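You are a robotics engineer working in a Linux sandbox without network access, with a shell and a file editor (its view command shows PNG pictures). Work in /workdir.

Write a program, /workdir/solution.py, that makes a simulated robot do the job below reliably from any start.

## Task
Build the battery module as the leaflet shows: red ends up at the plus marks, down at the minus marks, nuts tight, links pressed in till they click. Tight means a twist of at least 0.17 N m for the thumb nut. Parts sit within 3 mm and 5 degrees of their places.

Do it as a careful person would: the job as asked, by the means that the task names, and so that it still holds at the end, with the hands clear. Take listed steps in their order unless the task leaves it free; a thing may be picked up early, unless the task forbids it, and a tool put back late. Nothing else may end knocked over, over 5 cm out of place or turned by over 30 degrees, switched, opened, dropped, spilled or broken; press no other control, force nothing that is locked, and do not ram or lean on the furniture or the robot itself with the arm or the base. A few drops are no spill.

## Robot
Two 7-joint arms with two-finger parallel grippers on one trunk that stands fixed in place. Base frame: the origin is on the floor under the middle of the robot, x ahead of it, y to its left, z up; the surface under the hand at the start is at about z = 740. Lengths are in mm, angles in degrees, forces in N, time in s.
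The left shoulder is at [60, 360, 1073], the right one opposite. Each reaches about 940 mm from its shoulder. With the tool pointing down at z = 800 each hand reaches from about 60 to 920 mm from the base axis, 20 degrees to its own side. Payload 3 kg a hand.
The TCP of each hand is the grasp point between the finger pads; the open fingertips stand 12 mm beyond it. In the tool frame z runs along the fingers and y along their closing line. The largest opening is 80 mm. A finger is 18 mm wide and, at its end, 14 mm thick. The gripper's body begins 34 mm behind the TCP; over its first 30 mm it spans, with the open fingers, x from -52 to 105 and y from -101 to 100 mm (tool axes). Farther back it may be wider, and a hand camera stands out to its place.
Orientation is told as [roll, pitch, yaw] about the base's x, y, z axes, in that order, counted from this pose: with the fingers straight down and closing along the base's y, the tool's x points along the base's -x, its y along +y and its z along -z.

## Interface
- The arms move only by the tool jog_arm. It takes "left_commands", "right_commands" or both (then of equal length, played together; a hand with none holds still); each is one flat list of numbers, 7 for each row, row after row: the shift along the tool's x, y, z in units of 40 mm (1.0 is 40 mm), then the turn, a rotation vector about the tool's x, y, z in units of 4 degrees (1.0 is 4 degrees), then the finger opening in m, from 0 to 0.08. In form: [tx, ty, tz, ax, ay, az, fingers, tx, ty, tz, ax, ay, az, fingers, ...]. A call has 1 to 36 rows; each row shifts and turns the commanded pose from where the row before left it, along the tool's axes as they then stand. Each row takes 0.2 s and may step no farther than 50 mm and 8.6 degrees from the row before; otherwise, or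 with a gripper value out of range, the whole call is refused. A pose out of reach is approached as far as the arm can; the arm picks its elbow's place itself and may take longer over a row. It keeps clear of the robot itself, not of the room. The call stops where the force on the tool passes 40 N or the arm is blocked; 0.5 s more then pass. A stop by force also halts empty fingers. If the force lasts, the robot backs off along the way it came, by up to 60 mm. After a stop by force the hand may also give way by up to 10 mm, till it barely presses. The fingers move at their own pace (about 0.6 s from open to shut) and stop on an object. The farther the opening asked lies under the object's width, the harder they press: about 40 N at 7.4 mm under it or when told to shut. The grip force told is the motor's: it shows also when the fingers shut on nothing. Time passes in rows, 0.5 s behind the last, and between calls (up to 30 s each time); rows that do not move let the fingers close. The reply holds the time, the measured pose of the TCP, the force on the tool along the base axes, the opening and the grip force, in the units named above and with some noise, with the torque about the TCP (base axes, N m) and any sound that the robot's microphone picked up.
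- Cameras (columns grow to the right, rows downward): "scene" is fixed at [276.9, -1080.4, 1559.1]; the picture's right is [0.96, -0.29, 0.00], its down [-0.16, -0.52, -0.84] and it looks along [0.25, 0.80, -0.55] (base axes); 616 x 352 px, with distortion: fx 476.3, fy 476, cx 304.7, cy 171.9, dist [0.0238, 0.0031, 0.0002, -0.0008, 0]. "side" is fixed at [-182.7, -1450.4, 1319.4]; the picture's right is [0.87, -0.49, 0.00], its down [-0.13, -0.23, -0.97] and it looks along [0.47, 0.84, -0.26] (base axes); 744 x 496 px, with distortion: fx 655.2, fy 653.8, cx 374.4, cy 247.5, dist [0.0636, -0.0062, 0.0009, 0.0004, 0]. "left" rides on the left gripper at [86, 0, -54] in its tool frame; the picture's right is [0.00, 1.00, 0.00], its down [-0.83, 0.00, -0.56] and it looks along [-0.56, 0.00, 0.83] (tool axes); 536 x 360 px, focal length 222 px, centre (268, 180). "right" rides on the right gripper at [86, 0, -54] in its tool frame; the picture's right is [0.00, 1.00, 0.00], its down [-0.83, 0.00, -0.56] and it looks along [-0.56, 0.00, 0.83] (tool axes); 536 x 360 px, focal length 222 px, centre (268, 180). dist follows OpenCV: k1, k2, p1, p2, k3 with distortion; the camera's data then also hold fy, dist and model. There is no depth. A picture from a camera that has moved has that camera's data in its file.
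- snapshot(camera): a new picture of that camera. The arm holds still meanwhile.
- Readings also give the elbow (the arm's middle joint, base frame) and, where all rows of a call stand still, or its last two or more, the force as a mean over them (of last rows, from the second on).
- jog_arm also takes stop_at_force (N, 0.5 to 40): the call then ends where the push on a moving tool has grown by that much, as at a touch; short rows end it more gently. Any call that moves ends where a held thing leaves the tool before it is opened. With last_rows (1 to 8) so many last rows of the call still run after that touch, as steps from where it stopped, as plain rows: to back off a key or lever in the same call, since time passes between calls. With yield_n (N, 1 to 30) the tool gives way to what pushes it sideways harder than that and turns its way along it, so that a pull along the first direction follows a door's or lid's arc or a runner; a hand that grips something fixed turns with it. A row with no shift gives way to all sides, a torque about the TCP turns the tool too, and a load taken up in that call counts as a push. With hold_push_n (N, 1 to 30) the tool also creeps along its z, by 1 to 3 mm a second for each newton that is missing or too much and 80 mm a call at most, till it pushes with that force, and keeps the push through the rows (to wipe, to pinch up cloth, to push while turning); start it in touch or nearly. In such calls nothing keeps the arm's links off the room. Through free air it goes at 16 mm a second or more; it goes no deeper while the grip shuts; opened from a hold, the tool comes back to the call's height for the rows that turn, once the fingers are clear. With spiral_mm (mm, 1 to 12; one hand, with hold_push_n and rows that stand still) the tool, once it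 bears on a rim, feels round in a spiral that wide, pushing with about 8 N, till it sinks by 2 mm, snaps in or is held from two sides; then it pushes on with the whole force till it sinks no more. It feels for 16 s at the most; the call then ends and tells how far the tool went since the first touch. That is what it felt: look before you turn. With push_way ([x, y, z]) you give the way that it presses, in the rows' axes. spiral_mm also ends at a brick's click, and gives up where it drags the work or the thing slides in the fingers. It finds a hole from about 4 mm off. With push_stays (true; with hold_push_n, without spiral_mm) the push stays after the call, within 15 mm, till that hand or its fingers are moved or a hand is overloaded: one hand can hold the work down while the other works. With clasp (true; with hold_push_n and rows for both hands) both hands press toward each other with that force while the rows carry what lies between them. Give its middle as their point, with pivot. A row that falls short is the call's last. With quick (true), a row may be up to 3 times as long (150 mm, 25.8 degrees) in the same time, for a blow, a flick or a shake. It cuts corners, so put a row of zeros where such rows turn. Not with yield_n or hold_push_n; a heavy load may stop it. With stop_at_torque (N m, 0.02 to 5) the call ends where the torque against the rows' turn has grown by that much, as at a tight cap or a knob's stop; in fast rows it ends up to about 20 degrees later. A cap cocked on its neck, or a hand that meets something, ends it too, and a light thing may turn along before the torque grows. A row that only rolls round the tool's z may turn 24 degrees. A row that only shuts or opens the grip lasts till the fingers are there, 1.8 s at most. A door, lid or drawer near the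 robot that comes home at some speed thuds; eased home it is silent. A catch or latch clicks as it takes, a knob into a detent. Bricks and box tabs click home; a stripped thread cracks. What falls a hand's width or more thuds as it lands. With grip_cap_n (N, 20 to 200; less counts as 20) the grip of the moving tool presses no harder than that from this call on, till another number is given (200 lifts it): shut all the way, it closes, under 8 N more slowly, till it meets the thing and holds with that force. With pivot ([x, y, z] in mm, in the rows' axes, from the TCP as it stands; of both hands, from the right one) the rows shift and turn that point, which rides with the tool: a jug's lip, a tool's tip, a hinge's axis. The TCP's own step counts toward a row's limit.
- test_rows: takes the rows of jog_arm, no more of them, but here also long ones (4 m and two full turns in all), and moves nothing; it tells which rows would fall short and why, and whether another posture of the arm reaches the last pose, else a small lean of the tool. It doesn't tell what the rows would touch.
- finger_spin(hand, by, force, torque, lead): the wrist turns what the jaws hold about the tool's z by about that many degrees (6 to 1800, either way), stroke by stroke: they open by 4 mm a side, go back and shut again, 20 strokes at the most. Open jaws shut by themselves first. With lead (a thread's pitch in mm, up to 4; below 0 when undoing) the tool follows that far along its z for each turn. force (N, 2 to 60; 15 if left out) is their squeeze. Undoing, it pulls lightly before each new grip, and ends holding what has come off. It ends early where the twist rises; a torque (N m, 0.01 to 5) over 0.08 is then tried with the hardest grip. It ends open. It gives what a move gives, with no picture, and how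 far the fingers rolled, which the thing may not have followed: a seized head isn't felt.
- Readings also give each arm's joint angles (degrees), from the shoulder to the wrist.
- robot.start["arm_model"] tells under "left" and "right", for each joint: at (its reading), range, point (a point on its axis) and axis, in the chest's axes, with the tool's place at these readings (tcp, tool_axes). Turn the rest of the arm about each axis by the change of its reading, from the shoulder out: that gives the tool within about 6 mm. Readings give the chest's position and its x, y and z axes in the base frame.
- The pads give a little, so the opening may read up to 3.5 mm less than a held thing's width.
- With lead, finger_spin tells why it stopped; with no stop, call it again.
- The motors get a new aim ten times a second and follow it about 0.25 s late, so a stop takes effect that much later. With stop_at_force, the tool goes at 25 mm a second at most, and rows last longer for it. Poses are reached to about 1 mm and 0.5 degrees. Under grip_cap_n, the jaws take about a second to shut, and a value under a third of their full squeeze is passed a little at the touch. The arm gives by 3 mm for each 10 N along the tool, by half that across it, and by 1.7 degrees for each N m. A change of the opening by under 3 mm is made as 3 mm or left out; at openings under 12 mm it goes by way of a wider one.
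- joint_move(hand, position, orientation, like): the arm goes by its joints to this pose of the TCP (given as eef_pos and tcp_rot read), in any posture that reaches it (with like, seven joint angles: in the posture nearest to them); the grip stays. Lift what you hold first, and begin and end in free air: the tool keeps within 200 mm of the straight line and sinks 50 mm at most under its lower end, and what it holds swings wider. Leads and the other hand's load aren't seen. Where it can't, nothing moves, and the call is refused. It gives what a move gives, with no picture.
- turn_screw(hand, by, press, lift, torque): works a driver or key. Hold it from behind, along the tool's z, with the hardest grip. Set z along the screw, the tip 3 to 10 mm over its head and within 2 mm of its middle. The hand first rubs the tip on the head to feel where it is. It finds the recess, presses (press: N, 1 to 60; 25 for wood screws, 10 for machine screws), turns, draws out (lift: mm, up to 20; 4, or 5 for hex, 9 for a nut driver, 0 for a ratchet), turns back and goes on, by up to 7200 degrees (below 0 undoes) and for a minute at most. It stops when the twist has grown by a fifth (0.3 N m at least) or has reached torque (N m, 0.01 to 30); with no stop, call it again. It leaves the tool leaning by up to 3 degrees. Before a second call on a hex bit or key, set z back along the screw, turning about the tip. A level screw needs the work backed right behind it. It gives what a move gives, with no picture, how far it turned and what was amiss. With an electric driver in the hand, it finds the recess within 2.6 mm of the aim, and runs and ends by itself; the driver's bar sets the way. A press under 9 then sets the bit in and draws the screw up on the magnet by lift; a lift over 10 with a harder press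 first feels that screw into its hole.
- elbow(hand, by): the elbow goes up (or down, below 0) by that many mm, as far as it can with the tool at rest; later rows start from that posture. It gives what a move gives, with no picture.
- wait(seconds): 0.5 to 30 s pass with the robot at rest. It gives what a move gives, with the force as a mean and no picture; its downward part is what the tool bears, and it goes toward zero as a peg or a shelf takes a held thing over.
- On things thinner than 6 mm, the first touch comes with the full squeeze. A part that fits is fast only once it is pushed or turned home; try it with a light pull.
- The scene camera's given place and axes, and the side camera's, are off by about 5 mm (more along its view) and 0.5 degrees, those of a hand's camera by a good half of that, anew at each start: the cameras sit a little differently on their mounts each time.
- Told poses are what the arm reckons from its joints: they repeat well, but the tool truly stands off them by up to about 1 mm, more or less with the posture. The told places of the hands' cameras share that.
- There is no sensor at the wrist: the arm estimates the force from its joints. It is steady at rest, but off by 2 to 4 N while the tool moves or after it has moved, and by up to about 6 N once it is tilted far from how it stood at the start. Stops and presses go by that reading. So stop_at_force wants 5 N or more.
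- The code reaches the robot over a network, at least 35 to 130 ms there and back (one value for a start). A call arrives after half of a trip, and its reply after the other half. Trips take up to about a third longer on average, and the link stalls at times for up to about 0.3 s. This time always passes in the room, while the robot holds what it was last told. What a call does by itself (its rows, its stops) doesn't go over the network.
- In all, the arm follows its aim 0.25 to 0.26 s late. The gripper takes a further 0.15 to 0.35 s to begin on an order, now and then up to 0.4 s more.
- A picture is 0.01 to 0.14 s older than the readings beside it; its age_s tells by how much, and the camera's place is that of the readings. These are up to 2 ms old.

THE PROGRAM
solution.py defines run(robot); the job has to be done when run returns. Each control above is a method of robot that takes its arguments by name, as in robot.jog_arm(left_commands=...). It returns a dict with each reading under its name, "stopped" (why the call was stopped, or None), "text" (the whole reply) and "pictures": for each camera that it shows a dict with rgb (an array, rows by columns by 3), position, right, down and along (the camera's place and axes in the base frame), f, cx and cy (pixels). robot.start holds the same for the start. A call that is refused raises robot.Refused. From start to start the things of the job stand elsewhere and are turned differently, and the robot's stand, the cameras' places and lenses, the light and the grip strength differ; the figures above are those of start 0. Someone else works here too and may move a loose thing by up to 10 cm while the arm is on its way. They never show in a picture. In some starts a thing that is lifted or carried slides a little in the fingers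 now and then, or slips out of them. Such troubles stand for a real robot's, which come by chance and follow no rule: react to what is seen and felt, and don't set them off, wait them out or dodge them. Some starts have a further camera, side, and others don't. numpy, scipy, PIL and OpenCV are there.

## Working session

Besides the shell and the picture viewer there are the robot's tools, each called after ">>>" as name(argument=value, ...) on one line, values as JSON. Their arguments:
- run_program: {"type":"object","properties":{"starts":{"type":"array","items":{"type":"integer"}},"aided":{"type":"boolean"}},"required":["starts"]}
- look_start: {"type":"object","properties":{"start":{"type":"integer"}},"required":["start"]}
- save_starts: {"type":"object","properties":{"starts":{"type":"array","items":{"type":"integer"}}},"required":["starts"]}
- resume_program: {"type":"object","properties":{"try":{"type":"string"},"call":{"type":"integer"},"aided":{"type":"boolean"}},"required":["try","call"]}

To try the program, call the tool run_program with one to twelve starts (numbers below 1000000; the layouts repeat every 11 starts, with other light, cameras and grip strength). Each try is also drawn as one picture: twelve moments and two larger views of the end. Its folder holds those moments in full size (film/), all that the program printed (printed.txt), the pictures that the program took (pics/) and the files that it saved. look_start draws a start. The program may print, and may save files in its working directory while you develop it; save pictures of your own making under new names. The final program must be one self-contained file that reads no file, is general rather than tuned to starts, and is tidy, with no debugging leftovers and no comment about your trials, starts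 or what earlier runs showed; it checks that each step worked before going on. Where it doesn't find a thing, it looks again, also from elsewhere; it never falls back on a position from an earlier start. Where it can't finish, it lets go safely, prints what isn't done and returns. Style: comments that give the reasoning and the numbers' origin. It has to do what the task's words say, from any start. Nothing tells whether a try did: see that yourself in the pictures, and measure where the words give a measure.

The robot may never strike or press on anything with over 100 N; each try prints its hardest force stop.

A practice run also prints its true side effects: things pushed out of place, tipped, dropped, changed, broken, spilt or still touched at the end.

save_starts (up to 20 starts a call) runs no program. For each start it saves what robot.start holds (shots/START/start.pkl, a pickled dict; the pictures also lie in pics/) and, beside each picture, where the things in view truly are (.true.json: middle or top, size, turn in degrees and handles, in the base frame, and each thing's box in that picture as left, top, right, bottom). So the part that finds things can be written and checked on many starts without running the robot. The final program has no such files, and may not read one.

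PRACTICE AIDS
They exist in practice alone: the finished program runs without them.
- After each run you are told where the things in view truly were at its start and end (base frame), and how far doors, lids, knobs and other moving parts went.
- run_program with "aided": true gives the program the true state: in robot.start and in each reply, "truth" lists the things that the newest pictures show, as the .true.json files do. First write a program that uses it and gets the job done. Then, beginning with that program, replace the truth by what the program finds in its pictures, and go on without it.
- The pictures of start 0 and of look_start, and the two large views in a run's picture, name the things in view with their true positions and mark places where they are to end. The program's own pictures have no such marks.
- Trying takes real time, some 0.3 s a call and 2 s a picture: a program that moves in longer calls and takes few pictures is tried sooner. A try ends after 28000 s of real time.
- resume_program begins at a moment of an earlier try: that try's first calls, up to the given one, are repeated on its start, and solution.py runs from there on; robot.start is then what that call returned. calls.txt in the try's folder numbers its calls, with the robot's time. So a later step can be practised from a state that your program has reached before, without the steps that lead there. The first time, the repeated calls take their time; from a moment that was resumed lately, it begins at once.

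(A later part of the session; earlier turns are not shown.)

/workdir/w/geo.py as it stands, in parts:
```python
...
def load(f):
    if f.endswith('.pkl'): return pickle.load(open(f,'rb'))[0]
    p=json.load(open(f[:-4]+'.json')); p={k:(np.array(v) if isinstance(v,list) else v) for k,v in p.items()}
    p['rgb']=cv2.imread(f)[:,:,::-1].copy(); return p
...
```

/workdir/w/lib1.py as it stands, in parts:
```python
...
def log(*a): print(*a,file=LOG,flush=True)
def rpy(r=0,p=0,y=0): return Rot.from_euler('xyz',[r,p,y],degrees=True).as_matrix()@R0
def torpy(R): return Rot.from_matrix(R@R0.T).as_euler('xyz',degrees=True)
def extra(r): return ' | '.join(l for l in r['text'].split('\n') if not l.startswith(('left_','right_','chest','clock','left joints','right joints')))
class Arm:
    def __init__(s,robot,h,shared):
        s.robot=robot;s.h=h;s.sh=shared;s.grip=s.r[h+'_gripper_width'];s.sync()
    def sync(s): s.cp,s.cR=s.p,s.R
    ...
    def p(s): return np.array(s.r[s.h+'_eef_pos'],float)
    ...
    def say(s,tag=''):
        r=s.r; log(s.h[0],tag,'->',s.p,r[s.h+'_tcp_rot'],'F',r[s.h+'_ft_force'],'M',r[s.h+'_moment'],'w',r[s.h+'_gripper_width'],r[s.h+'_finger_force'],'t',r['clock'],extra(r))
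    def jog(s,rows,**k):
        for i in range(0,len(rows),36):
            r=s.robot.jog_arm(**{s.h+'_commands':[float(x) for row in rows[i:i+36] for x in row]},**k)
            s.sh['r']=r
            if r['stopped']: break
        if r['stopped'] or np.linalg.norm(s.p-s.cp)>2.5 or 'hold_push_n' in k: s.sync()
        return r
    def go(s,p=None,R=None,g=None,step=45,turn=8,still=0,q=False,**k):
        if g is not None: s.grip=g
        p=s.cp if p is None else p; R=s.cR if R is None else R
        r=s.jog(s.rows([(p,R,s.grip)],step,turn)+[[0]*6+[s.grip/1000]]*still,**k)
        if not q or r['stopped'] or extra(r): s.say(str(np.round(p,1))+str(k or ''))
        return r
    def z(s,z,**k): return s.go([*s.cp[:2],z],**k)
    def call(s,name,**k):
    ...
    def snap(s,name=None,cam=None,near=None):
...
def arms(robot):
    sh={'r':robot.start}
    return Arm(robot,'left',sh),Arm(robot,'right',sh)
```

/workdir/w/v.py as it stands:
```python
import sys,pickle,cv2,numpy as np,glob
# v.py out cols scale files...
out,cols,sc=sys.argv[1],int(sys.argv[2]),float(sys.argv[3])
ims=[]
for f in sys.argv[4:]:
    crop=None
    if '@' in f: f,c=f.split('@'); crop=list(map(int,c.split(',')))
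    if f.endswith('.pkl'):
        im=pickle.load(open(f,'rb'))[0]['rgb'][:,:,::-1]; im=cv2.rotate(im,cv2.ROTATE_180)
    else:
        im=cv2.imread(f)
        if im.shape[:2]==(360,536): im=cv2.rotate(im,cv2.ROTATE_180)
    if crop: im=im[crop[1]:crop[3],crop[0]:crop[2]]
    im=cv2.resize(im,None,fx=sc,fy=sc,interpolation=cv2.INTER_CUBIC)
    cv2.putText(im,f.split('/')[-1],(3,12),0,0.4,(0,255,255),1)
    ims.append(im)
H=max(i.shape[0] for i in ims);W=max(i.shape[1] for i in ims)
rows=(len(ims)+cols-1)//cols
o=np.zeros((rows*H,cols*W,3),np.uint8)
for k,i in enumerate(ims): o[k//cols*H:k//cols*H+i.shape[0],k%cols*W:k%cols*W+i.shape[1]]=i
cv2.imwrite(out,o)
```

```bash
cd /workdir; f=$(ls -d runs/* | tail -1); sed 's/stopped in row/stop/; s/the force on the tool changed by as much as was asked; the commanded pose now lies on the row.s line, as far along as the tool got/TOUCH/' $f/log.txt; tail -1 $f/calls.txt
```

```text
r [ 520 -450  750]{'stop_at_force': 5} -> [ 520.2 -449.9  756.7] [0.1, 54.9, 90.2] F [1.1, -2.1, 1.5] M [0.47, 0.17, -0.09] w 20.2 0.1 t 12.8 stop 19 (right hand): TOUCH
r [ 520 -450  750]{'stop_at_force': 5} -> [ 519.9 -450.1  764.7] [0.3, 61.8, 90.2] F [1.0, -0.4, 2.0] M [0.5, -0.08, -0.16] w 20.2 0.0 t 20.4 stop 17 (right hand): TOUCH
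r [ 520 -450  750]{'stop_at_force': 5} -> [ 519.9 -449.6  773.8] [-0.6, 70.3, 89.7] F [1.2, -1.6, 2.2] M [0.6, -0.05, -0.25] w 20.2 0.1 t 27.2 stop 14 (right hand): TOUCH
--- cell 0
l [586.  53. 804.] -> [585.8  53.3 804.3] [-0.2, 0.0, -90.0] F [0.6, -1.3, 0.9] M [0.03, 0.08, 0.01] w 20.2 41.1 t 38.5 
   truth lithium cell [585.0, 53.0, 900.0] 142.0 0 [865.0, 935.0]
l [670 115 930] -> [670.1 114.9 929.6] [-0.3, 0.0, -90.1] F [-0.7, -2.6, 2.2] M [0.22, -0.13, -0.1] w 0.0 31.8 t 40.9 heard: thud | stop 3 (left hand): the held thing left the tool; the commanded pose is now the measured one
l [670.1 114.9 842. ] -> [669.5 114.5 842. ] [-0.2, 0.1, -90.0] F [0.5, -0.7, 3.3] M [0.06, -0.04, 0.07] w 0.0 32.1 t 41.8 
   truth lithium cell [639.0, 94.0, 783.0] 144.0 0 [748.0, 818.0]
l [670.1 114.9 805. ]{'stop_at_force': 8} -> [669.7 115.  806. ] [-0.2, 0.0, -90.0] F [0.0, -1.0, 3.1] M [0.04, -0.06, 0.02] w 0.0 32.0 t 46.2 
   truth lithium cell [639.0, 94.0, 783.0] 144.0 0 [748.0, 818.0]
l [670.1 114.9 805. ] -> [669.7 115.  806. ] [-0.2, 0.0, -90.0] F [0.0, -1.0, 3.1] M [0.05, -0.04, 0.03] w 36.0 0.0 t 48.2 
   truth lithium cell [639.0, 94.0, 783.0] 144.0 0 [748.0, 818.0]
--- cell 1
l [444. 225. 804.] -> [444.  224.2 805.2] [-0.2, 0.1, -90.0] F [-1.5, -0.4, 3.9] M [-0.1, -0.12, 0.0] w 20.2 40.4 t 55.8 
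   truth lithium cell [444.0, 225.0, 901.0] 97.0 0 [866.0, 936.0]
l [671.5  63.  842. ] -> [671.1  63.3 842.8] [-0.1, 0.0, -90.0] F [0.1, 0.1, 1.9] M [0.07, -0.09, 0.0] w 20.2 41.4 t 61.3 
   truth lithium cell [671.0, 64.0, 813.0] 97.0 0 [778.0, 848.0]
l [671.5  63.  805. ]{'stop_at_force': 8} -> [671.2  62.3 835.2] [-0.2, 0.0, -90.0] F [-0.7, -1.7, 2.4] M [0.13, -0.06, -0.02] w 20.2 40.9 t 63.4 stop 7 (left hand): TOUCH
l [671.2  62.3 835.2]{'hold_push_n': 10, 'spiral_mm': 4} -> [671.5  66.2 819. ] [0.0, -0.1, -90.8] F [-0.3, -3.3, 2.1] M [0.29, -0.2, 0.17] w 20.2 40.9 t 73.6 the left tool went since the first touch: [0.1, 3.6, 0.0] | stop 2 (left hand): it sank and bears again, or is held from two sides; the commanded pose is now the measured one
l [671.5  66.2 805. ]{'stop_at_force': 8} -> [671.4  66.2 819. ] [-0.1, -0.2, -90.8] F [-0.2, -2.9, 2.0] M [0.29, -0.19, 0.16] w 20.2 41.0 t 74.9 stop 4 (left hand): TOUCH
   truth lithium cell [670.0, 65.0, 790.0] 99.0 4 [754.0, 825.0]
l [671.4  66.2 819. ] -> [671.6  66.5 819. ] [-0.1, -0.2, -90.8] F [-0.8, -2.9, 2.1] M [0.2, -0.25, 0.17] w 36.3 0.0 t 76.6 
   truth lithium cell [670.0, 63.0, 789.0] 99.0 0 [754.0, 824.0]
--- cell 2
l [560. 399. 804.] -> [559.6 399.2 802.8] [-0.2, -0.3, -90.0] F [0.3, 0.2, 2.2] M [0.03, -0.07, 0.1] w 20.4 40.9 t 84.1 
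   truth lithium cell [559.0, 400.0, 900.0] 75.0 0 [865.0, 936.0]
l [670.   13.5 842. ] -> [670.   13.9 843. ] [0.1, -0.4, -90.0] F [0.0, -0.2, 1.5] M [-0.09, 0.03, 0.01] w 20.4 41.5 t 88.6 
   truth lithium cell [670.0, 14.0, 815.0] 75.0 0 [780.0, 850.0]
l [670.   13.5 805. ]{'stop_at_force': 8} -> [669.9  14.  834.8] [0.0, -0.4, -90.0] F [-0.8, -0.5, 4.6] M [-0.03, -0.11, 0.11] w 20.4 40.9 t 90.6 stop 7 (left hand): TOUCH
l [669.9  14.  834.8]{'hold_push_n': 10, 'spiral_mm': 4} -> [669.3  17.3 822.4] [1.1, -1.1, -90.1] F [-0.4, -3.0, 2.6] M [0.3, -0.18, -0.1] w 20.4 41.0 t 100.2 the left tool went since the first touch: [-0.7, 3.3, -12.5] | stop 2 (left hand): it sank and bears again, or is held from two sides; the commanded pose is now the measured one
l [669.3  17.3 805. ]{'stop_at_force': 8} -> [669.4  17.3 822.3] [1.1, -1.1, -90.1] F [-0.8, -2.5, 3.1] M [0.32, -0.15, -0.09] w 20.4 40.7 t 101.5 stop 4 (left hand): TOUCH
   truth lithium cell [669.0, 14.0, 795.0] 78.0 7 [759.0, 831.0]
l [669.4  17.3 822.3] -> [669.3  17.3 822.4] [1.1, -1.1, -90.1] F [-1.2, -1.9, 3.0] M [0.24, -0.15, -0.09] w 36.4 0.0 t 103.2 
   truth lithium cell [670.0, 11.0, 789.0] 77.0 0 [754.0, 824.0]
--- cell 3
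l [590. 243. 809.] -> [590.7 243.2 808.8] [-0.1, -0.2, -90.2] F [0.3, -0.1, 3.0] M [0.08, -0.03, -0.03] w 20.6 40.7 t 110.0 
   truth lithium cell [589.0, 243.0, 900.0] -90.0 180 [865.0, 935.0]
l [520. 330. 795.]{'stop_at_force': 5} -> [519.6 329.9 803.7] [-0.1, -0.2, -90.2] F [0.5, -0.5, 3.9] M [0.23, -0.04, 0.03] w 20.6 40.4 t 115.5 stop 7 (left hand): TOUCH
l [519.6 329.9 803.7] -> [519.6 329.9 803.7] [-0.1, -0.2, -90.2] F [0.6, -0.6, 3.8] M [0.21, -0.05, 0.04] w 39.6 0.0 t 117.2 
l [519.6 329.9 804. ] -> [520.4 330.2 803.8] [-0.1, -0.2, -90.2] F [-0.6, -0.2, 2.8] M [0.02, -0.15, -0.08] w 20.6 40.9 t 121.3 
l [670.  89. 842.] -> [671.6  89.3 843.5] [0.3, -0.2, -90.1] F [-0.1, -1.3, 2.4] M [-0.09, -0.04, -0.27] w 20.6 41.4 t 125.3 
   truth lithium cell [671.0, 89.0, 815.0] -90.0 180 [780.0, 850.0]
l [670.  89. 805.]{'stop_at_force': 8} -> [671.3  89.6 830.5] [0.1, -0.2, -90.1] F [-0.8, -0.8, 2.4] M [0.14, -0.1, -0.11] w 20.6 40.7 t 127.8 stop 10 (left hand): TOUCH
l [671.3  89.6 830.5]{'hold_push_n': 10, 'spiral_mm': 4} -> [672.7  92.3 830.6] [-0.7, -0.2, -89.2] F [-5.3, -1.3, 8.5] M [0.15, 0.31, -0.07] w 20.2 40.8 t 145.0 the left tool went since the first touch: [0.9, 3.1, 0.2]
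l [672.7  92.3 805. ]{'stop_at_force': 8} -> [673.   92.  830.2] [-0.8, -0.2, -89.3] F [-1.7, -0.8, 3.0] M [-0.05, 0.18, -0.16] w 20.2 41.1 t 146.2 stop 3 (left hand): TOUCH
   truth lithium cell [671.0, 90.0, 801.0] -82.0 177 [765.0, 836.0]
l [673.   92.  830.2] -> [673.8  92.6 830.9] [-0.2, -0.3, -89.3] F [-2.2, -1.3, 3.7] M [0.14, -0.13, -0.11] w 36.3 0.4 t 148.0 
   truth lithium cell [670.0, 89.0, 789.0] -81.0 180 [754.0, 824.0]
--- cell 4
l [700. 243. 809.] -> [701.2 243.5 809.8] [0.9, 0.1, -90.1] F [-2.3, -0.8, 1.6] M [0.25, -0.31, -0.03] w 20.4 40.6 t 155.7 
   truth lithium cell [698.0, 243.0, 900.0] -90.0 179 [865.0, 935.0]
l [670  37 930] -> [679.7 106.9 930. ] [0.8, 0.1, -89.9] F [0.7, 0.0, 1.3] M [-0.15, 0.07, 0.05] w 0.0 29.5 t 158.1 heard: thud | stop 4 (left hand): the held thing left the tool; the commanded pose is now the measured one
l [679.7 106.9 842. ] -> [680.1 107.  842.4] [0.8, 0.0, -90.0] F [-0.1, 0.3, 3.1] M [-0.05, -0.04, 0.11] w 0.0 29.2 t 159.2 
   truth lithium cell [670.0, 89.0, 789.0] -81.0 180 [754.0, 824.0]
l [679.7 106.9 805. ]{'stop_at_force': 8} -> [680.2 107.1 836.8] [0.8, -0.1, -90.0] F [-1.4, -1.6, 3.3] M [0.07, -0.1, -0.1] w 0.0 29.3 t 161.0 stop 6 (left hand): TOUCH
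l [680.2 107.1 836.8]{'hold_push_n': 10, 'spiral_mm': 4} -> [680.7 107.1 836.7] [0.7, 0.1, -89.2] F [-1.9, 1.2, 12.2] M [-0.03, -0.11, -0.12] w 0.0 29.9 t 178.2 the left tool went since the first touch: [0.0, 0.0, 0.0]
l [680.7 107.1 805. ]{'stop_at_force': 8} -> [681.  106.8 836.7] [0.7, -0.1, -89.2] F [-1.2, 0.6, 1.8] M [-0.04, -0.22, -0.12] w 0.0 29.9 t 179.4 stop 3 (left hand): TOUCH
   truth lithium cell [670.0, 89.0, 789.0] -80.0 180 [754.0, 824.0]
l [681.  106.8 836.7] -> [680.  106.9 836.5] [0.8, -0.1, -89.2] F [-1.8, -1.1, 2.3] M [0.13, -0.2, 0.04] w 36.0 0.1 t 181.2 
   truth lithium cell [670.0, 89.0, 789.0] -79.0 180 [754.0, 824.0]
--- cell 5
l [700. 327. 809.] -> [699.3 326.7 809.7] [0.2, 0.0, -90.2] F [-0.6, -2.5, 2.3] M [0.17, -0.02, -0.06] w 20.4 40.9 t 187.8 
   truth lithium cell [699.0, 327.0, 900.0] -90.0 179 [865.0, 935.0]
l [667.5 -16.  842. ] -> [667.7 -15.9 842.9] [0.2, 0.0, -90.2] F [0.3, 0.7, 0.6] M [0.0, -0.01, 0.05] w 20.4 41.1 t 192.2 
   truth lithium cell [667.0, -15.0, 813.0] -90.0 179 [778.0, 848.0]
l [667.5 -16.  805. ]{'stop_at_force': 8} -> [669.  -15.3 818.7] [0.5, 0.0, -90.2] F [0.0, -0.6, 5.2] M [0.24, -0.07, 0.17] w 20.4 40.9 t 196.0 stop 16 (left hand): TOUCH
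   truth lithium cell [669.0, -15.0, 789.0] -90.0 179 [754.0, 824.0]
l [669.  -15.3 818.7] -> [667.6 -15.2 818.8] [0.2, 0.4, -90.2] F [0.3, 1.0, 0.8] M [-0.04, -0.01, 0.15] w 36.4 0.0 t 197.8 
   truth lithium cell [670.0, -15.0, 789.0] -90.0 180 [754.0, 824.0]
--- frame
l [470.5 161.3 755. ] -> [470.6 161.2 755.5] [0.1, 0.1, -7.1] F [-1.1, -0.1, 9.3] M [-0.17, 0.24, 0.0] w 35.5 40.9 t 205.8 
   truth top frame [473.0, 161.0, 872.0] -7.0 1 [863.0, 880.0]
l [670.  50. 868.] -> [670.1  49.7 867.1] [-0.2, 0.1, -90.0] F [0.1, -1.7, 2.6] M [0.17, 0.04, -0.06] w 35.5 40.6 t 210.5 
   truth top frame [670.0, 47.0, 859.0] -90.0 0 [852.0, 867.0]
l [670.  50. 815.]{'stop_at_force': 8} -> [670.8  50.6 862.7] [-0.2, 0.0, -90.0] F [0.2, -0.1, 2.6] M [0.12, -0.02, -0.07] w 35.5 41.3 t 212.1 stop 5 (left hand): TOUCH
   truth top frame [670.0, 48.0, 855.0] -90.0 0 [847.0, 862.0]
l [670.8  50.6 862.7] -> [670.7  49.4 862.8] [-0.2, 0.0, -90.0] F [1.0, -0.3, 1.5] M [0.03, 0.14, 0.11] w 59.5 0.1 t 213.8 
138 217.8 s jog_arm
```

```bash
cd /workdir; f=runs/005_start1; python3 w/v.py w/o.png 3 1.1 $f/reddown.pkl $f/pre1.pkl $f/over1.pkl $f/over5.pkl $f/out5.pkl $f/fpre.pkl $f/fover.pkl $f/fin.pkl $f/fout.pkl; python3 -c "
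import pickle
for n in ('out4','out5','reddown','fout'):
  t=pickle.load(open('$f/'+n+'.pkl','rb'))[1]['truth']; print(n,[(a['name'][:4],a['centre'],a['tilt']) for a in t] if isinstance(t,list) else t)"
```

```text
out4 [('lith', [670.0, 63.0, 789.0], 0), ('lith', [639.0, 94.0, 783.0], 0), ('lith', [670.0, 89.0, 789.0], 180), ('lith', [700.0, 327.0, 780.0], 180), ('lith', [670.0, 11.0, 789.0], 0), ('lith', [695.0, 252.0, 784.0], 20), ('top ', [472.0, 162.0, 747.0], 0), ('thum', [555.0, -235.0, 748.0], 0), ('thum', [486.0, -241.0, 748.0], 0), ('cell', [488.0, 56.0, 748.0], 92), ('cell', [552.0, -82.0, 748.0], 92), ('cell', [664.0, -170.0, 751.0], 0), ('leaf', [874.0, -62.0, 873.0], 0)]
out5 [('lith', [670.0, 63.0, 789.0], 0), ('lith', [639.0, 94.0, 783.0], 0), ('lith', [670.0, 89.0, 789.0], 180), ('lith', [670.0, -15.0, 789.0], 180), ('lith', [670.0, 11.0, 789.0], 0), ('lith', [695.0, 252.0, 784.0], 20), ('top ', [472.0, 162.0, 747.0], 0), ('thum', [555.0, -235.0, 748.0], 0), ('thum', [486.0, -241.0, 748.0], 0), ('cell', [488.0, 56.0, 748.0], 92), ('cell', [552.0, -82.0, 748.0], 92), ('cell', [664.0, -170.0, 751.0], 0), ('leaf', [874.0, -62.0, 873.0], 0)]
reddown []
fout []
```

View /workdir/w/o.png

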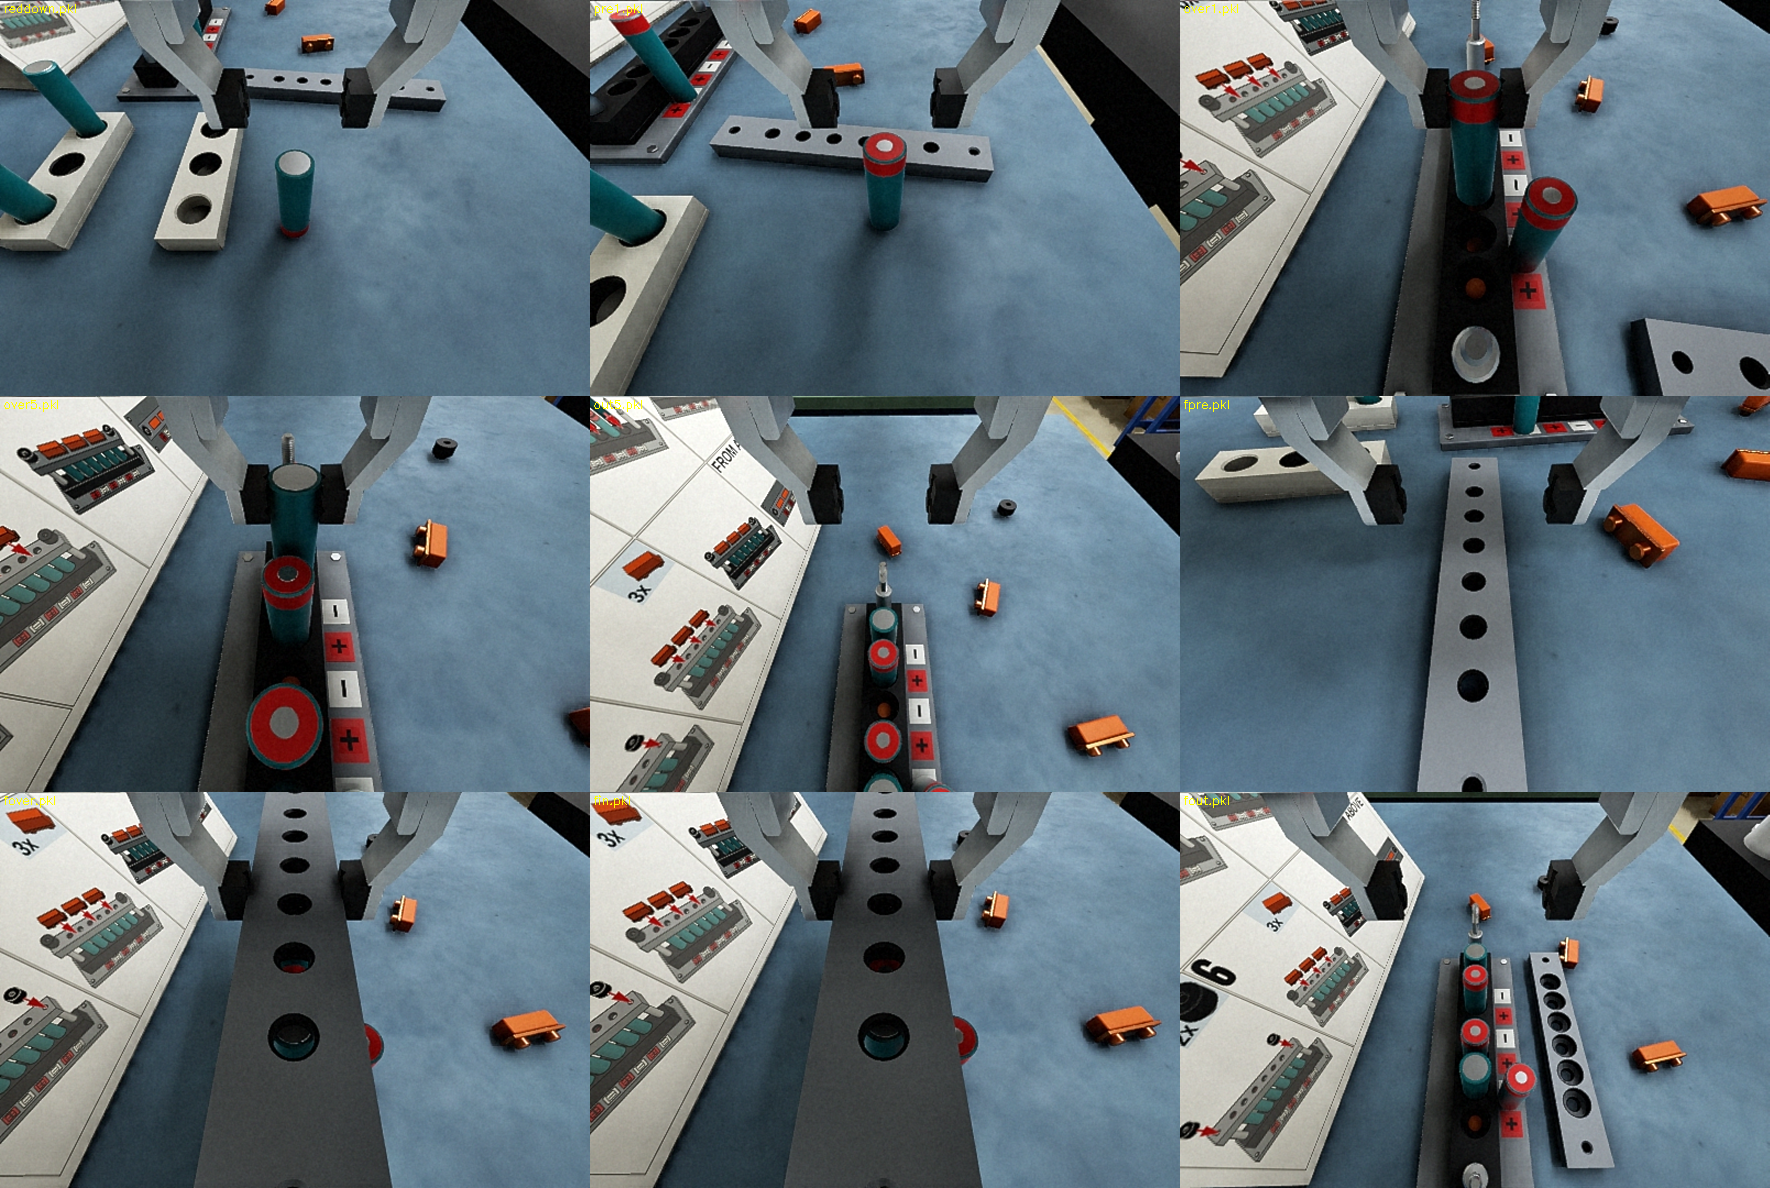

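```bash
cd /workdir
python3 - <<'E'
s=open('w/lib1.py').read()
s=s.replace("""'hold_push_n' in k: s.sync()
""","""'hold_push_n' in k: s.sync()
        else:
            s.cp=s.cp+.5*(s.p-s.cp); s.cR=s.cR@Rot.from_rotvec(.5*Rot.from_matrix(s.cR.T@s.R).as_rotvec()).as_matrix()
""")
s=s.replace("p=s.cp if p is None else p; R=s.cR if R is None else R","p=s.tp if p is None else p; R=s.tR if R is None else R; s.tp,s.tR=np.array(p,float),R")
s=s.replace("s.go([*s.cp[:2],z],**k)","s.go([*s.tp[:2],z],**k)")
s=s.replace("""s.r[h+'_gripper_width'];s.sync()""","""s.r[h+'_gripper_width'];s.sync();s.tp,s.tR=s.p,s.R""")
s=s.replace("    def z(s,z","""    def stay(s,g=None,n=3,**k):
        if g is not None: s.grip=g
        r=s.jog([[0]*6+[s.grip/1000]]*n,**k); s.say('stay'+str(k or '')); return r
    def z(s,z""")
s=s.replace("def extra(r): return ' | '","def extra(r): return extra0(r).replace('the force on the tool changed by as much as was asked','TOUCH').replace('; the commanded pose is now the measured one','').replace(\"; the commanded pose now lies on the row's line, as far along as the tool got\",'')\ndef extra0(r): return ' | '")
open('w/lib1.py','w').write(s)
E
cat > w/e5.py <<'E'
def run(robot):
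    L,R=arms(robot)
    R.go([520,-450,1000],rpy(),q=1)
    Q=rpy(0,0,-90)
    for i,(x,y,z,k) in enumerate([(586,53,810,0),(444,225,810,2),(560,399,810,4),(590,243,815,1),(700,243,815,3),(700,327,815,5)]):
        L.go([x,y,930],Q,g=40,q=1); L.z(z+20,q=1); L.z(z-6,q=1); L.stay(0)
        L.z(925,q=1)
        L.go([670,115-26*k,925],q=1); L.z(845,q=1); L.z(840,q=1)
        r=L.z(812,stop_at_force=8,step=3)
        if L.p[2]>828:
            L.stay(n=1,hold_push_n=10,spiral_mm=4)
        L.stay(36); L.z(930,q=1)
    L.snap('cells')
    log('--- frame')
    L.go([472,162,900],rpy(0,0,-7),g=60,q=1); L.z(770,q=1); L.z(756,q=1); L.stay(0); L.z(880,q=1)
    L.go([670,50,880],Q,q=1); L.z(868); L.snap('fover',near='frame')
    L.z(815,stop_at_force=8,step=3); L.snap('fin',near='frame')
    if L.p[2]>845:
        L.stay(n=1,hold_push_n=10,spiral_mm=4); L.z(815,stop_at_force=8,step=3); L.snap('fin2',near='frame')
    L.stay(60); L.z(930,q=1); L.snap('fout',near='frame'); L.snap('fouts','side')
    L.go([500,400,1000],rpy(),q=1)
    log('--- nut')
    R.go([555,-235,900],rpy(),g=45,q=1); R.z(780,q=1); R.snap('npre'); R.z(754,q=1); R.stay(0); R.z(880,q=1); R.snap('nheld',near='nut')
    R.go([670,-45,880],q=1); R.z(868); R.snap('nover',near='nut')
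    R.z(845,stop_at_force=6,step=2); R.snap('non',near='nut')
E
cat w/lib1.py w/e5.py > solution.py
```

```text
(no output)
```

>>> run_program(starts=[12], aided=true)

```text
start 12: the program ran to its end; ended at 170 s after 97 calls; force stops 0; side effects: cm nut0 is still touched; picture: runs/006_start12/film.png
truly, at the start (base frame, mm): lithium cell middle [444.0, 225.0, 775.0], turned 97.0 degrees; lithium cell middle [586.0, 53.0, 775.0], turned 142.0 degrees; lithium cell middle [590.0, 243.0, 780.0], turned -90.0 degrees; lithium cell middle [700.0, 327.0, 780.0], turned -90.0 degrees; lithium cell middle [560.0, 399.0, 775.0], turned 75.0 degrees; lithium cell middle [700.0, 243.0, 780.0], turned -90.0 degrees; top frame middle [472.0, 162.0, 747.0], turned -7.0 degrees; thumb nut middle [555.0, -235.0, 748.0], turned 19.0 degrees; thumb nut middle [486.0, -241.0, 748.0], turned -80.0 degrees; cell link middle [488.0, 56.0, 748.0], turned 12.0 degrees; cell link middle [552.0, -82.0, 748.0], turned -110.0 degrees; cell link middle [664.0, -170.0, 751.0], turned -62.0 degrees
truly, at the end (base frame, mm):
```

```bash
cd /workdir; f=$(ls -d runs/* | tail -1); grep -v "^l stay ->" $f/log.txt; tail -1 $f/calls.txt
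```

```text
l [670. 115. 812.]{'stop_at_force': 8} -> [670.7 114.6 818.2] [0.0, -0.2, -90.0] F [-1.0, 0.5, 0.4] M [0.0, -0.15, 0.15] w 20.4 33.6 t 16.9 stopped in row 10 (left hand): TOUCH
l [670.  63. 812.]{'stop_at_force': 8} -> [670.5  62.5 818. ] [0.1, 0.3, -89.9] F [-1.3, 0.0, 0.7] M [-0.11, -0.03, 0.1] w 20.4 33.2 t 33.0 stopped in row 10 (left hand): TOUCH
l [670.  11. 812.]{'stop_at_force': 8} -> [669.8  10.8 818.2] [0.1, 0.0, -89.8] F [0.4, -0.5, 2.3] M [0.0, 0.05, 0.24] w 20.4 32.8 t 49.9 stopped in row 10 (left hand): TOUCH
l [670.  89. 812.]{'stop_at_force': 8} -> [670.   89.3 818.1] [0.2, -0.2, -90.0] F [-1.1, 2.1, 1.0] M [-0.02, 0.12, 0.16] w 20.4 33.2 t 65.4 stopped in row 10 (left hand): TOUCH
l [670.  37. 812.]{'stop_at_force': 8} -> [669.8  37.6 833.9] [-0.1, -0.3, -89.8] F [-2.6, 1.0, 1.9] M [-0.16, -0.19, 0.12] w 20.4 33.3 t 79.5 stopped in row 4 (left hand): TOUCH
l stay{'hold_push_n': 10, 'spiral_mm': 4} -> [672.   41.  818.5] [-0.9, -0.7, -90.9] F [-13.1, -4.3, 12.5] M [-0.17, 0.32, -0.09] w 20.4 32.8 t 97.9 the left tool went since the first touch: [2.1, 4.2, 0.6]
l [670. -15. 812.]{'stop_at_force': 8} -> [670.4 -15.6 833.7] [-0.1, 0.0, -90.0] F [-0.4, 1.0, -1.3] M [-0.05, 0.05, 0.14] w 20.4 33.8 t 114.2 stopped in row 5 (left hand): TOUCH
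l stay{'hold_push_n': 10, 'spiral_mm': 4} -> [671.5 -16.4 818.3] [-0.2, 0.0, -90.3] F [-8.1, 4.9, 9.0] M [0.08, 0.31, -0.09] w 20.4 33.2 t 132.2 the left tool went since the first touch: [1.2, -1.0, 0.3]
--- frame
l [670.  50. 868.] -> [669.8  50.2 868.2] [0.0, 0.0, -90.1] F [-0.4, 1.5, 0.4] M [-0.17, -0.1, 0.06] w 0.0 25.3 t 147.3 
l [670.  50. 815.]{'stop_at_force': 8} -> [670.7  49.4 836.1] [0.0, 0.0, -90.1] F [-0.2, 0.1, 0.7] M [0.03, -0.04, -0.04] w 0.0 25.4 t 150.8 stopped in row 14 (left hand): TOUCH
--- nut
r stay -> [ 555.3 -235.   754. ] [0.0, 0.0, -0.1] F [0.7, -0.7, 0.5] M [0.09, -0.01, -0.03] w 23.7 33.0 t 164.8 
r [670. -45. 868.] -> [669.2 -44.9 867.7] [0.0, 0.0, 0.5] F [0.1, -0.1, 0.4] M [-0.02, 0.09, -0.02] w 23.7 32.6 t 168.6 
r [670. -45. 845.]{'stop_at_force': 6} -> [669.2 -44.7 861.8] [0.0, 0.0, 0.5] F [0.1, 0.1, 1.1] M [-0.01, -0.13, -0.01] w 23.7 32.9 t 170.3 stopped in row 5 (right hand): TOUCH
97 170.4 s snapshot
```

```bash
cd /workdir; f=runs/006_start12; sed -n '/--- frame/,/--- nut/p' $f/log.txt; python3 w/v.py w/o.png 3 1.1 $f/cells.pkl $f/fover.pkl $f/fout.pkl $f/npre.pkl $f/nover.pkl $f/non.pkl; cat $f/calls.txt | sed -n '70,85p' | tr '\n' ';'
```

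```text
--- frame
l stay -> [476.  163.7 767.1] [0.3, -0.4, -7.0] F [0.6, 7.6, 26.4] M [0.15, 0.19, 0.06] w 0.0 25.2 t 142.5 
l [670.  50. 868.] -> [669.8  50.2 868.2] [0.0, 0.0, -90.1] F [-0.4, 1.5, 0.4] M [-0.17, -0.1, 0.06] w 0.0 25.3 t 147.3 
l [670.  50. 815.]{'stop_at_force': 8} -> [670.7  49.4 836.1] [0.0, 0.0, -90.1] F [-0.2, 0.1, 0.7] M [0.03, -0.04, -0.04] w 0.0 25.4 t 150.8 stopped in row 14 (left hand): TOUCH
l stay -> [669.4  50.1 836. ] [0.0, 0.0, -90.1] F [0.4, 0.3, 0.4] M [-0.06, -0.06, 0.06] w 59.9 0.0 t 152.7 
--- nut
70 135.9 s snapshot;71 138.7 s jog_arm;72 139.9 s jog_arm;73 140.7 s jog_arm;74 142.5 s jog_arm;75 143.7 s jog_arm;76 146.5 s jog_arm;77 147.3 s jog_arm;78 147.4 s snapshot;79 150.8 s jog_arm;80 150.9 s snapshot;81 152.7 s jog_arm;82 153.8 s jog_arm;83 153.9 s snapshot;84 154.0 s snapshot;85 157.8 s jog_arm;
```

View /workdir/w/o.png

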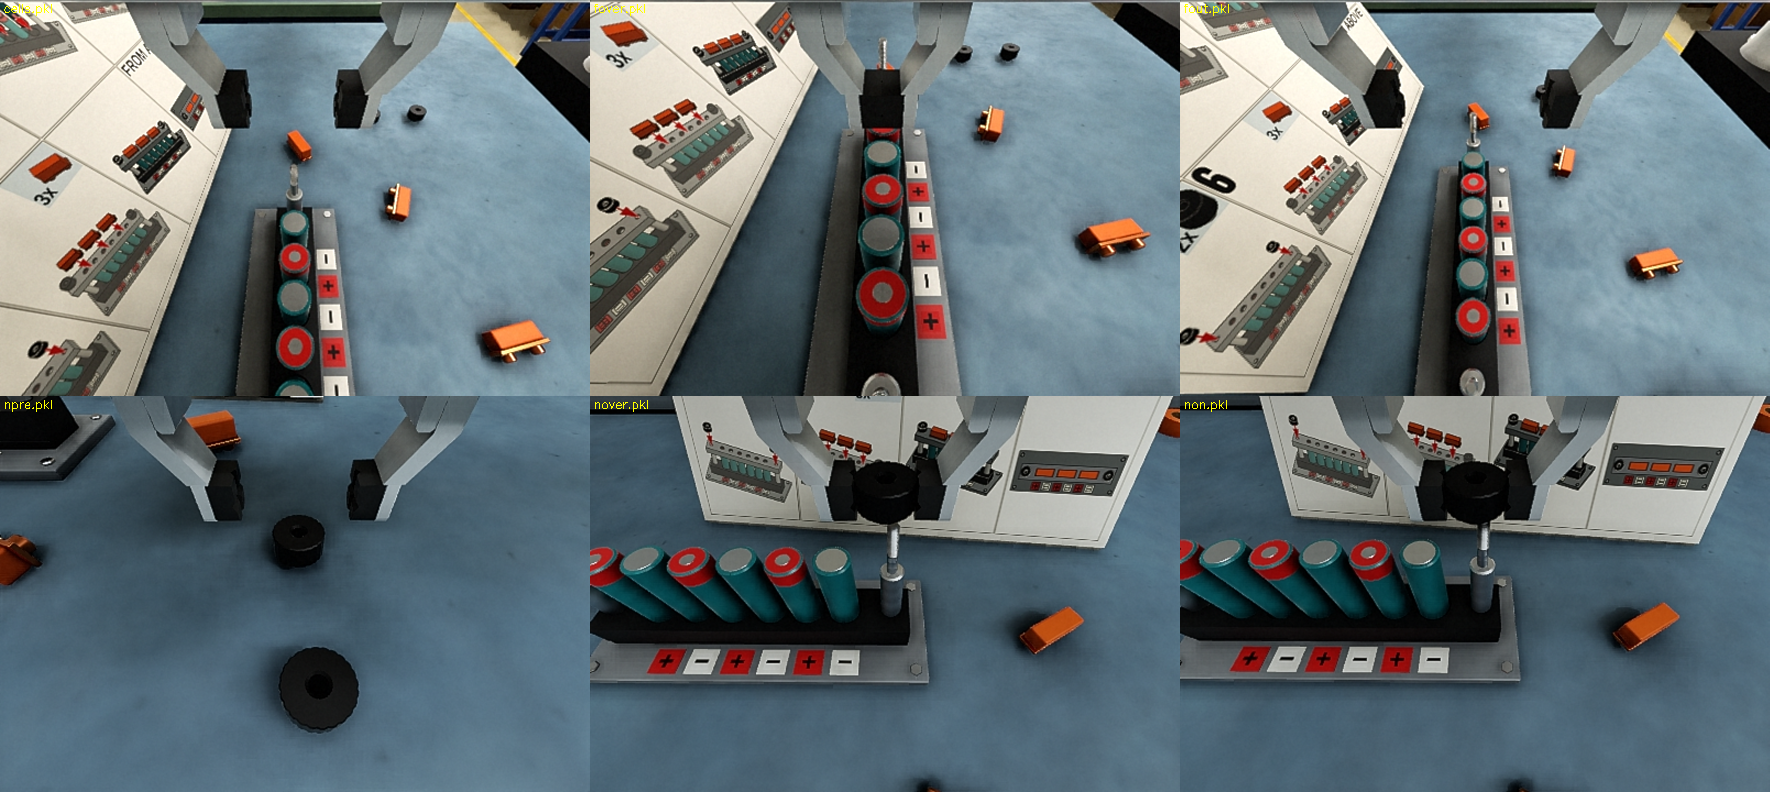

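```bash
cd /workdir; f=runs/006_start12; ls $f/film; python3 w/v.py w/o.png 3 0.9 $f/film/00* $f/film/01* $f/film/08* $f/film/09* $f/film/10* $f/film/11*
```

```text
00_0s.png
01_12s.png
02_25s.png
03_36s.png
04_47s.png
05_58s.png
06_71s.png
07_98s.png
08_111s.png
09_140s.png
10_158s.png
11_170s.png
```

View /workdir/w/o.png

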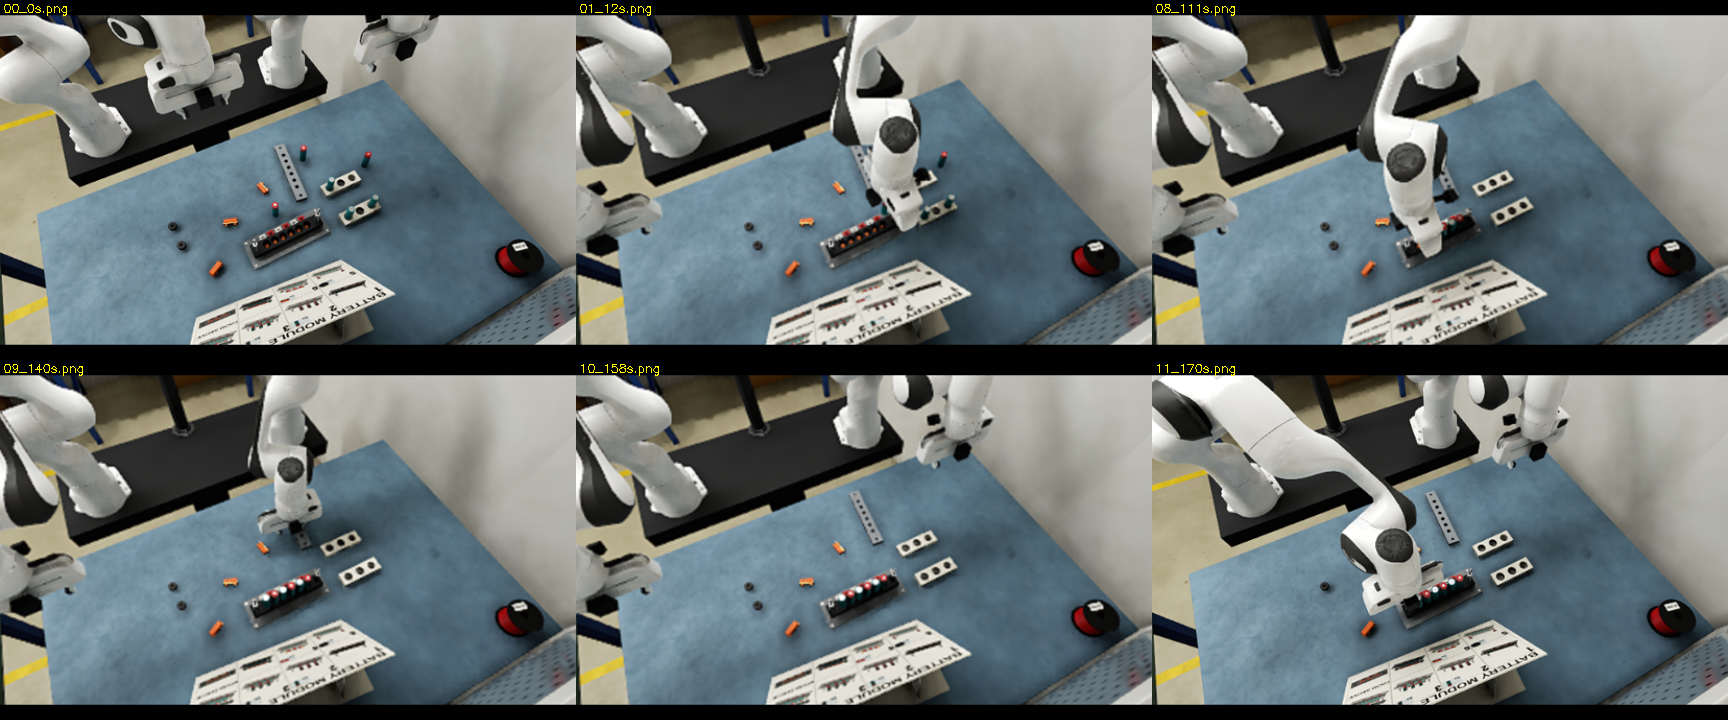

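```bash
cd /workdir; cat > w/e5.py <<'E'
def run(robot):
    L,R=arms(robot)
    Q=rpy(0,0,-90)
    L.snap(cam='scene',near='frame')
    L.go([472,162,900],rpy(0,0,-7),g=60,q=1); L.snap(cam='scene',near='frame'); L.z(800,q=1); t=L.snap(cam='scene',near='frame'); L.snap('fpre',near='frame')
    if 'centre' not in t: t=L.snap(cam='side',near='frame')
    x,y,_=t['centre']
    L.go([x,y,770],rpy(0,0,t['yaw']),q=1); L.z(756,q=1); L.stay(0); L.z(880,q=1)
    L.go([670,50,880],Q,q=1); L.z(868); L.snap('fover',near='frame')
    L.z(815,stop_at_force=8,step=3); L.snap('fin',near='frame')
    if L.p[2]>845:
        L.stay(n=1,hold_push_n=10,spiral_mm=4); L.z(815,stop_at_force=8,step=3); L.snap('fin2',near='frame')
    L.stay(60); L.z(930,q=1); L.snap('fout',near='frame')
    L.go([500,400,1000],rpy(),q=1); L.snap('fouts','scene',near='frame')
    log('--- nut')
    R.go([555,-235,900],rpy(),g=45,q=1); R.z(780,q=1); R.snap('npre'); R.z(754,q=1); R.stay(0); R.z(880,q=1); R.snap('nheld',near='nut')
    R.go([670,-45,880],q=1); R.z(868); R.snap('nover',near='nut')
    R.z(845,stop_at_force=6,step=2); R.snap('non',near='nut')
E
cat w/lib1.py w/e5.py > solution.py
```

```text
(no output)
```

>>> resume_program(try="006_start12", call=69, aided=true)

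```text
start 12: the program crashed; ended at 140 s after 7 calls; force stops 0; side effects: none; picture: runs/007_start12/film.png
truly, at the start (base frame, mm): lithium cell middle [444.0, 225.0, 775.0], turned 97.0 degrees; lithium cell middle [586.0, 53.0, 775.0], turned 142.0 degrees; lithium cell middle [590.0, 243.0, 780.0], turned -90.0 degrees; lithium cell middle [700.0, 327.0, 780.0], turned -90.0 degrees; lithium cell middle [560.0, 399.0, 775.0], turned 75.0 degrees; lithium cell middle [700.0, 243.0, 780.0], turned -90.0 degrees; top frame middle [472.0, 162.0, 747.0], turned -7.0 degrees; thumb nut middle [555.0, -235.0, 748.0], turned 19.0 degrees; thumb nut middle [486.0, -241.0, 748.0], turned -80.0 degrees; cell link middle [488.0, 56.0, 748.0], turned 12.0 degrees; cell link middle [552.0, -82.0, 748.0], turned -110.0 degrees; cell link middle [664.0, -170.0, 751.0], turned -62.0 degrees
truly, at the end (base frame, mm): 
Traceback (most recent call last):
  File "solution.py", line 76, in run
    x,y,_=t['centre']
          ~^^^^^^^^^^
KeyError: 'centre'
```

```bash
cd /workdir; f=$(ls -d runs/* | tail -1); cat $f/log.txt; tail -1 $f/calls.txt
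```

```text
76 140.3 s snapshot
```

```bash
cd /workdir; ls runs/007_start12/ runs/007_start12/pics; python3 - <<'E'
import pickle,glob,os
for d in ('005_start1','006_start12','007_start12'):
    o=[]
    for f in sorted(glob.glob(f'runs/{d}/*.pkl'),key=lambda f:pickle.load(open(f,'rb'))[1]['clock']):
        r=pickle.load(open(f,'rb'))[1]; t=r['truth']; o.append((os.path.basename(f)[:-4],None if t is None else len(t)))
    print(o)
E
python3 w/v.py w/o.png 3 1 runs/007_start12/pics/07[0-9]_scene.png runs/007_start12/fpre.pkl
```

```text
runs/007_start12/:
calls.txt
film
film.png
fpre.pkl
log.txt
pics
printed.txt
solution.py

runs/007_start12/pics:
088_scene.json
088_scene.png
090_scene.json
090_scene.png
092_scene.json
092_scene.png
093_left.json
093_left.png
094_side.json
094_side.png
[('pre0', 13), ('held0', 13), ('over0', 13), ('in0', 13), ('out0', 13), ('pre1', 12), ('held1', 12), ('over1', 13), ('in1', 13), ('out1', 13), ('pre2', 12), ('held2', 12), ('over2', 13), ('in2', 13), ('out2', 13), ('pre3', 13), ('held3', 13), ('reddown', 0), ('over3', 13), ('in3', 13), ('out3', 13), ('pre4', 13), ('held4', 13), ('over4', 13), ('in4', 13), ('out4', 13), ('pre5', 14), ('held5', 14), ('over5', 13), ('in5', 13), ('out5', 13), ('fpre', 12), ('fheld', 12), ('fover', 13), ('fin', 13), ('fout', 0), ('fouts', 0)]
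[('cells', 0), ('fover', 0), ('fin', 0), ('fout', 0), ('fouts', 0), ('npre', 0), ('nheld', 0), ('nover', 0), ('non', 0)]
[('fpre', 0)][ WARN:0@0.007] global loadsave.cpp:275 findDecoder imread_('runs/007_start12/pics/07[0-9]_scene.png'): can't open/read file: check file path/integrity
Traceback (most recent call last):
  File "/workdir/w/v.py", line 12, in <module>
    if im.shape[:2]==(360,536): im=cv2.rotate(im,cv2.ROTATE_180)
       ^^^^^^^^
AttributeError: 'NoneType' object has no attribute 'shape'
```

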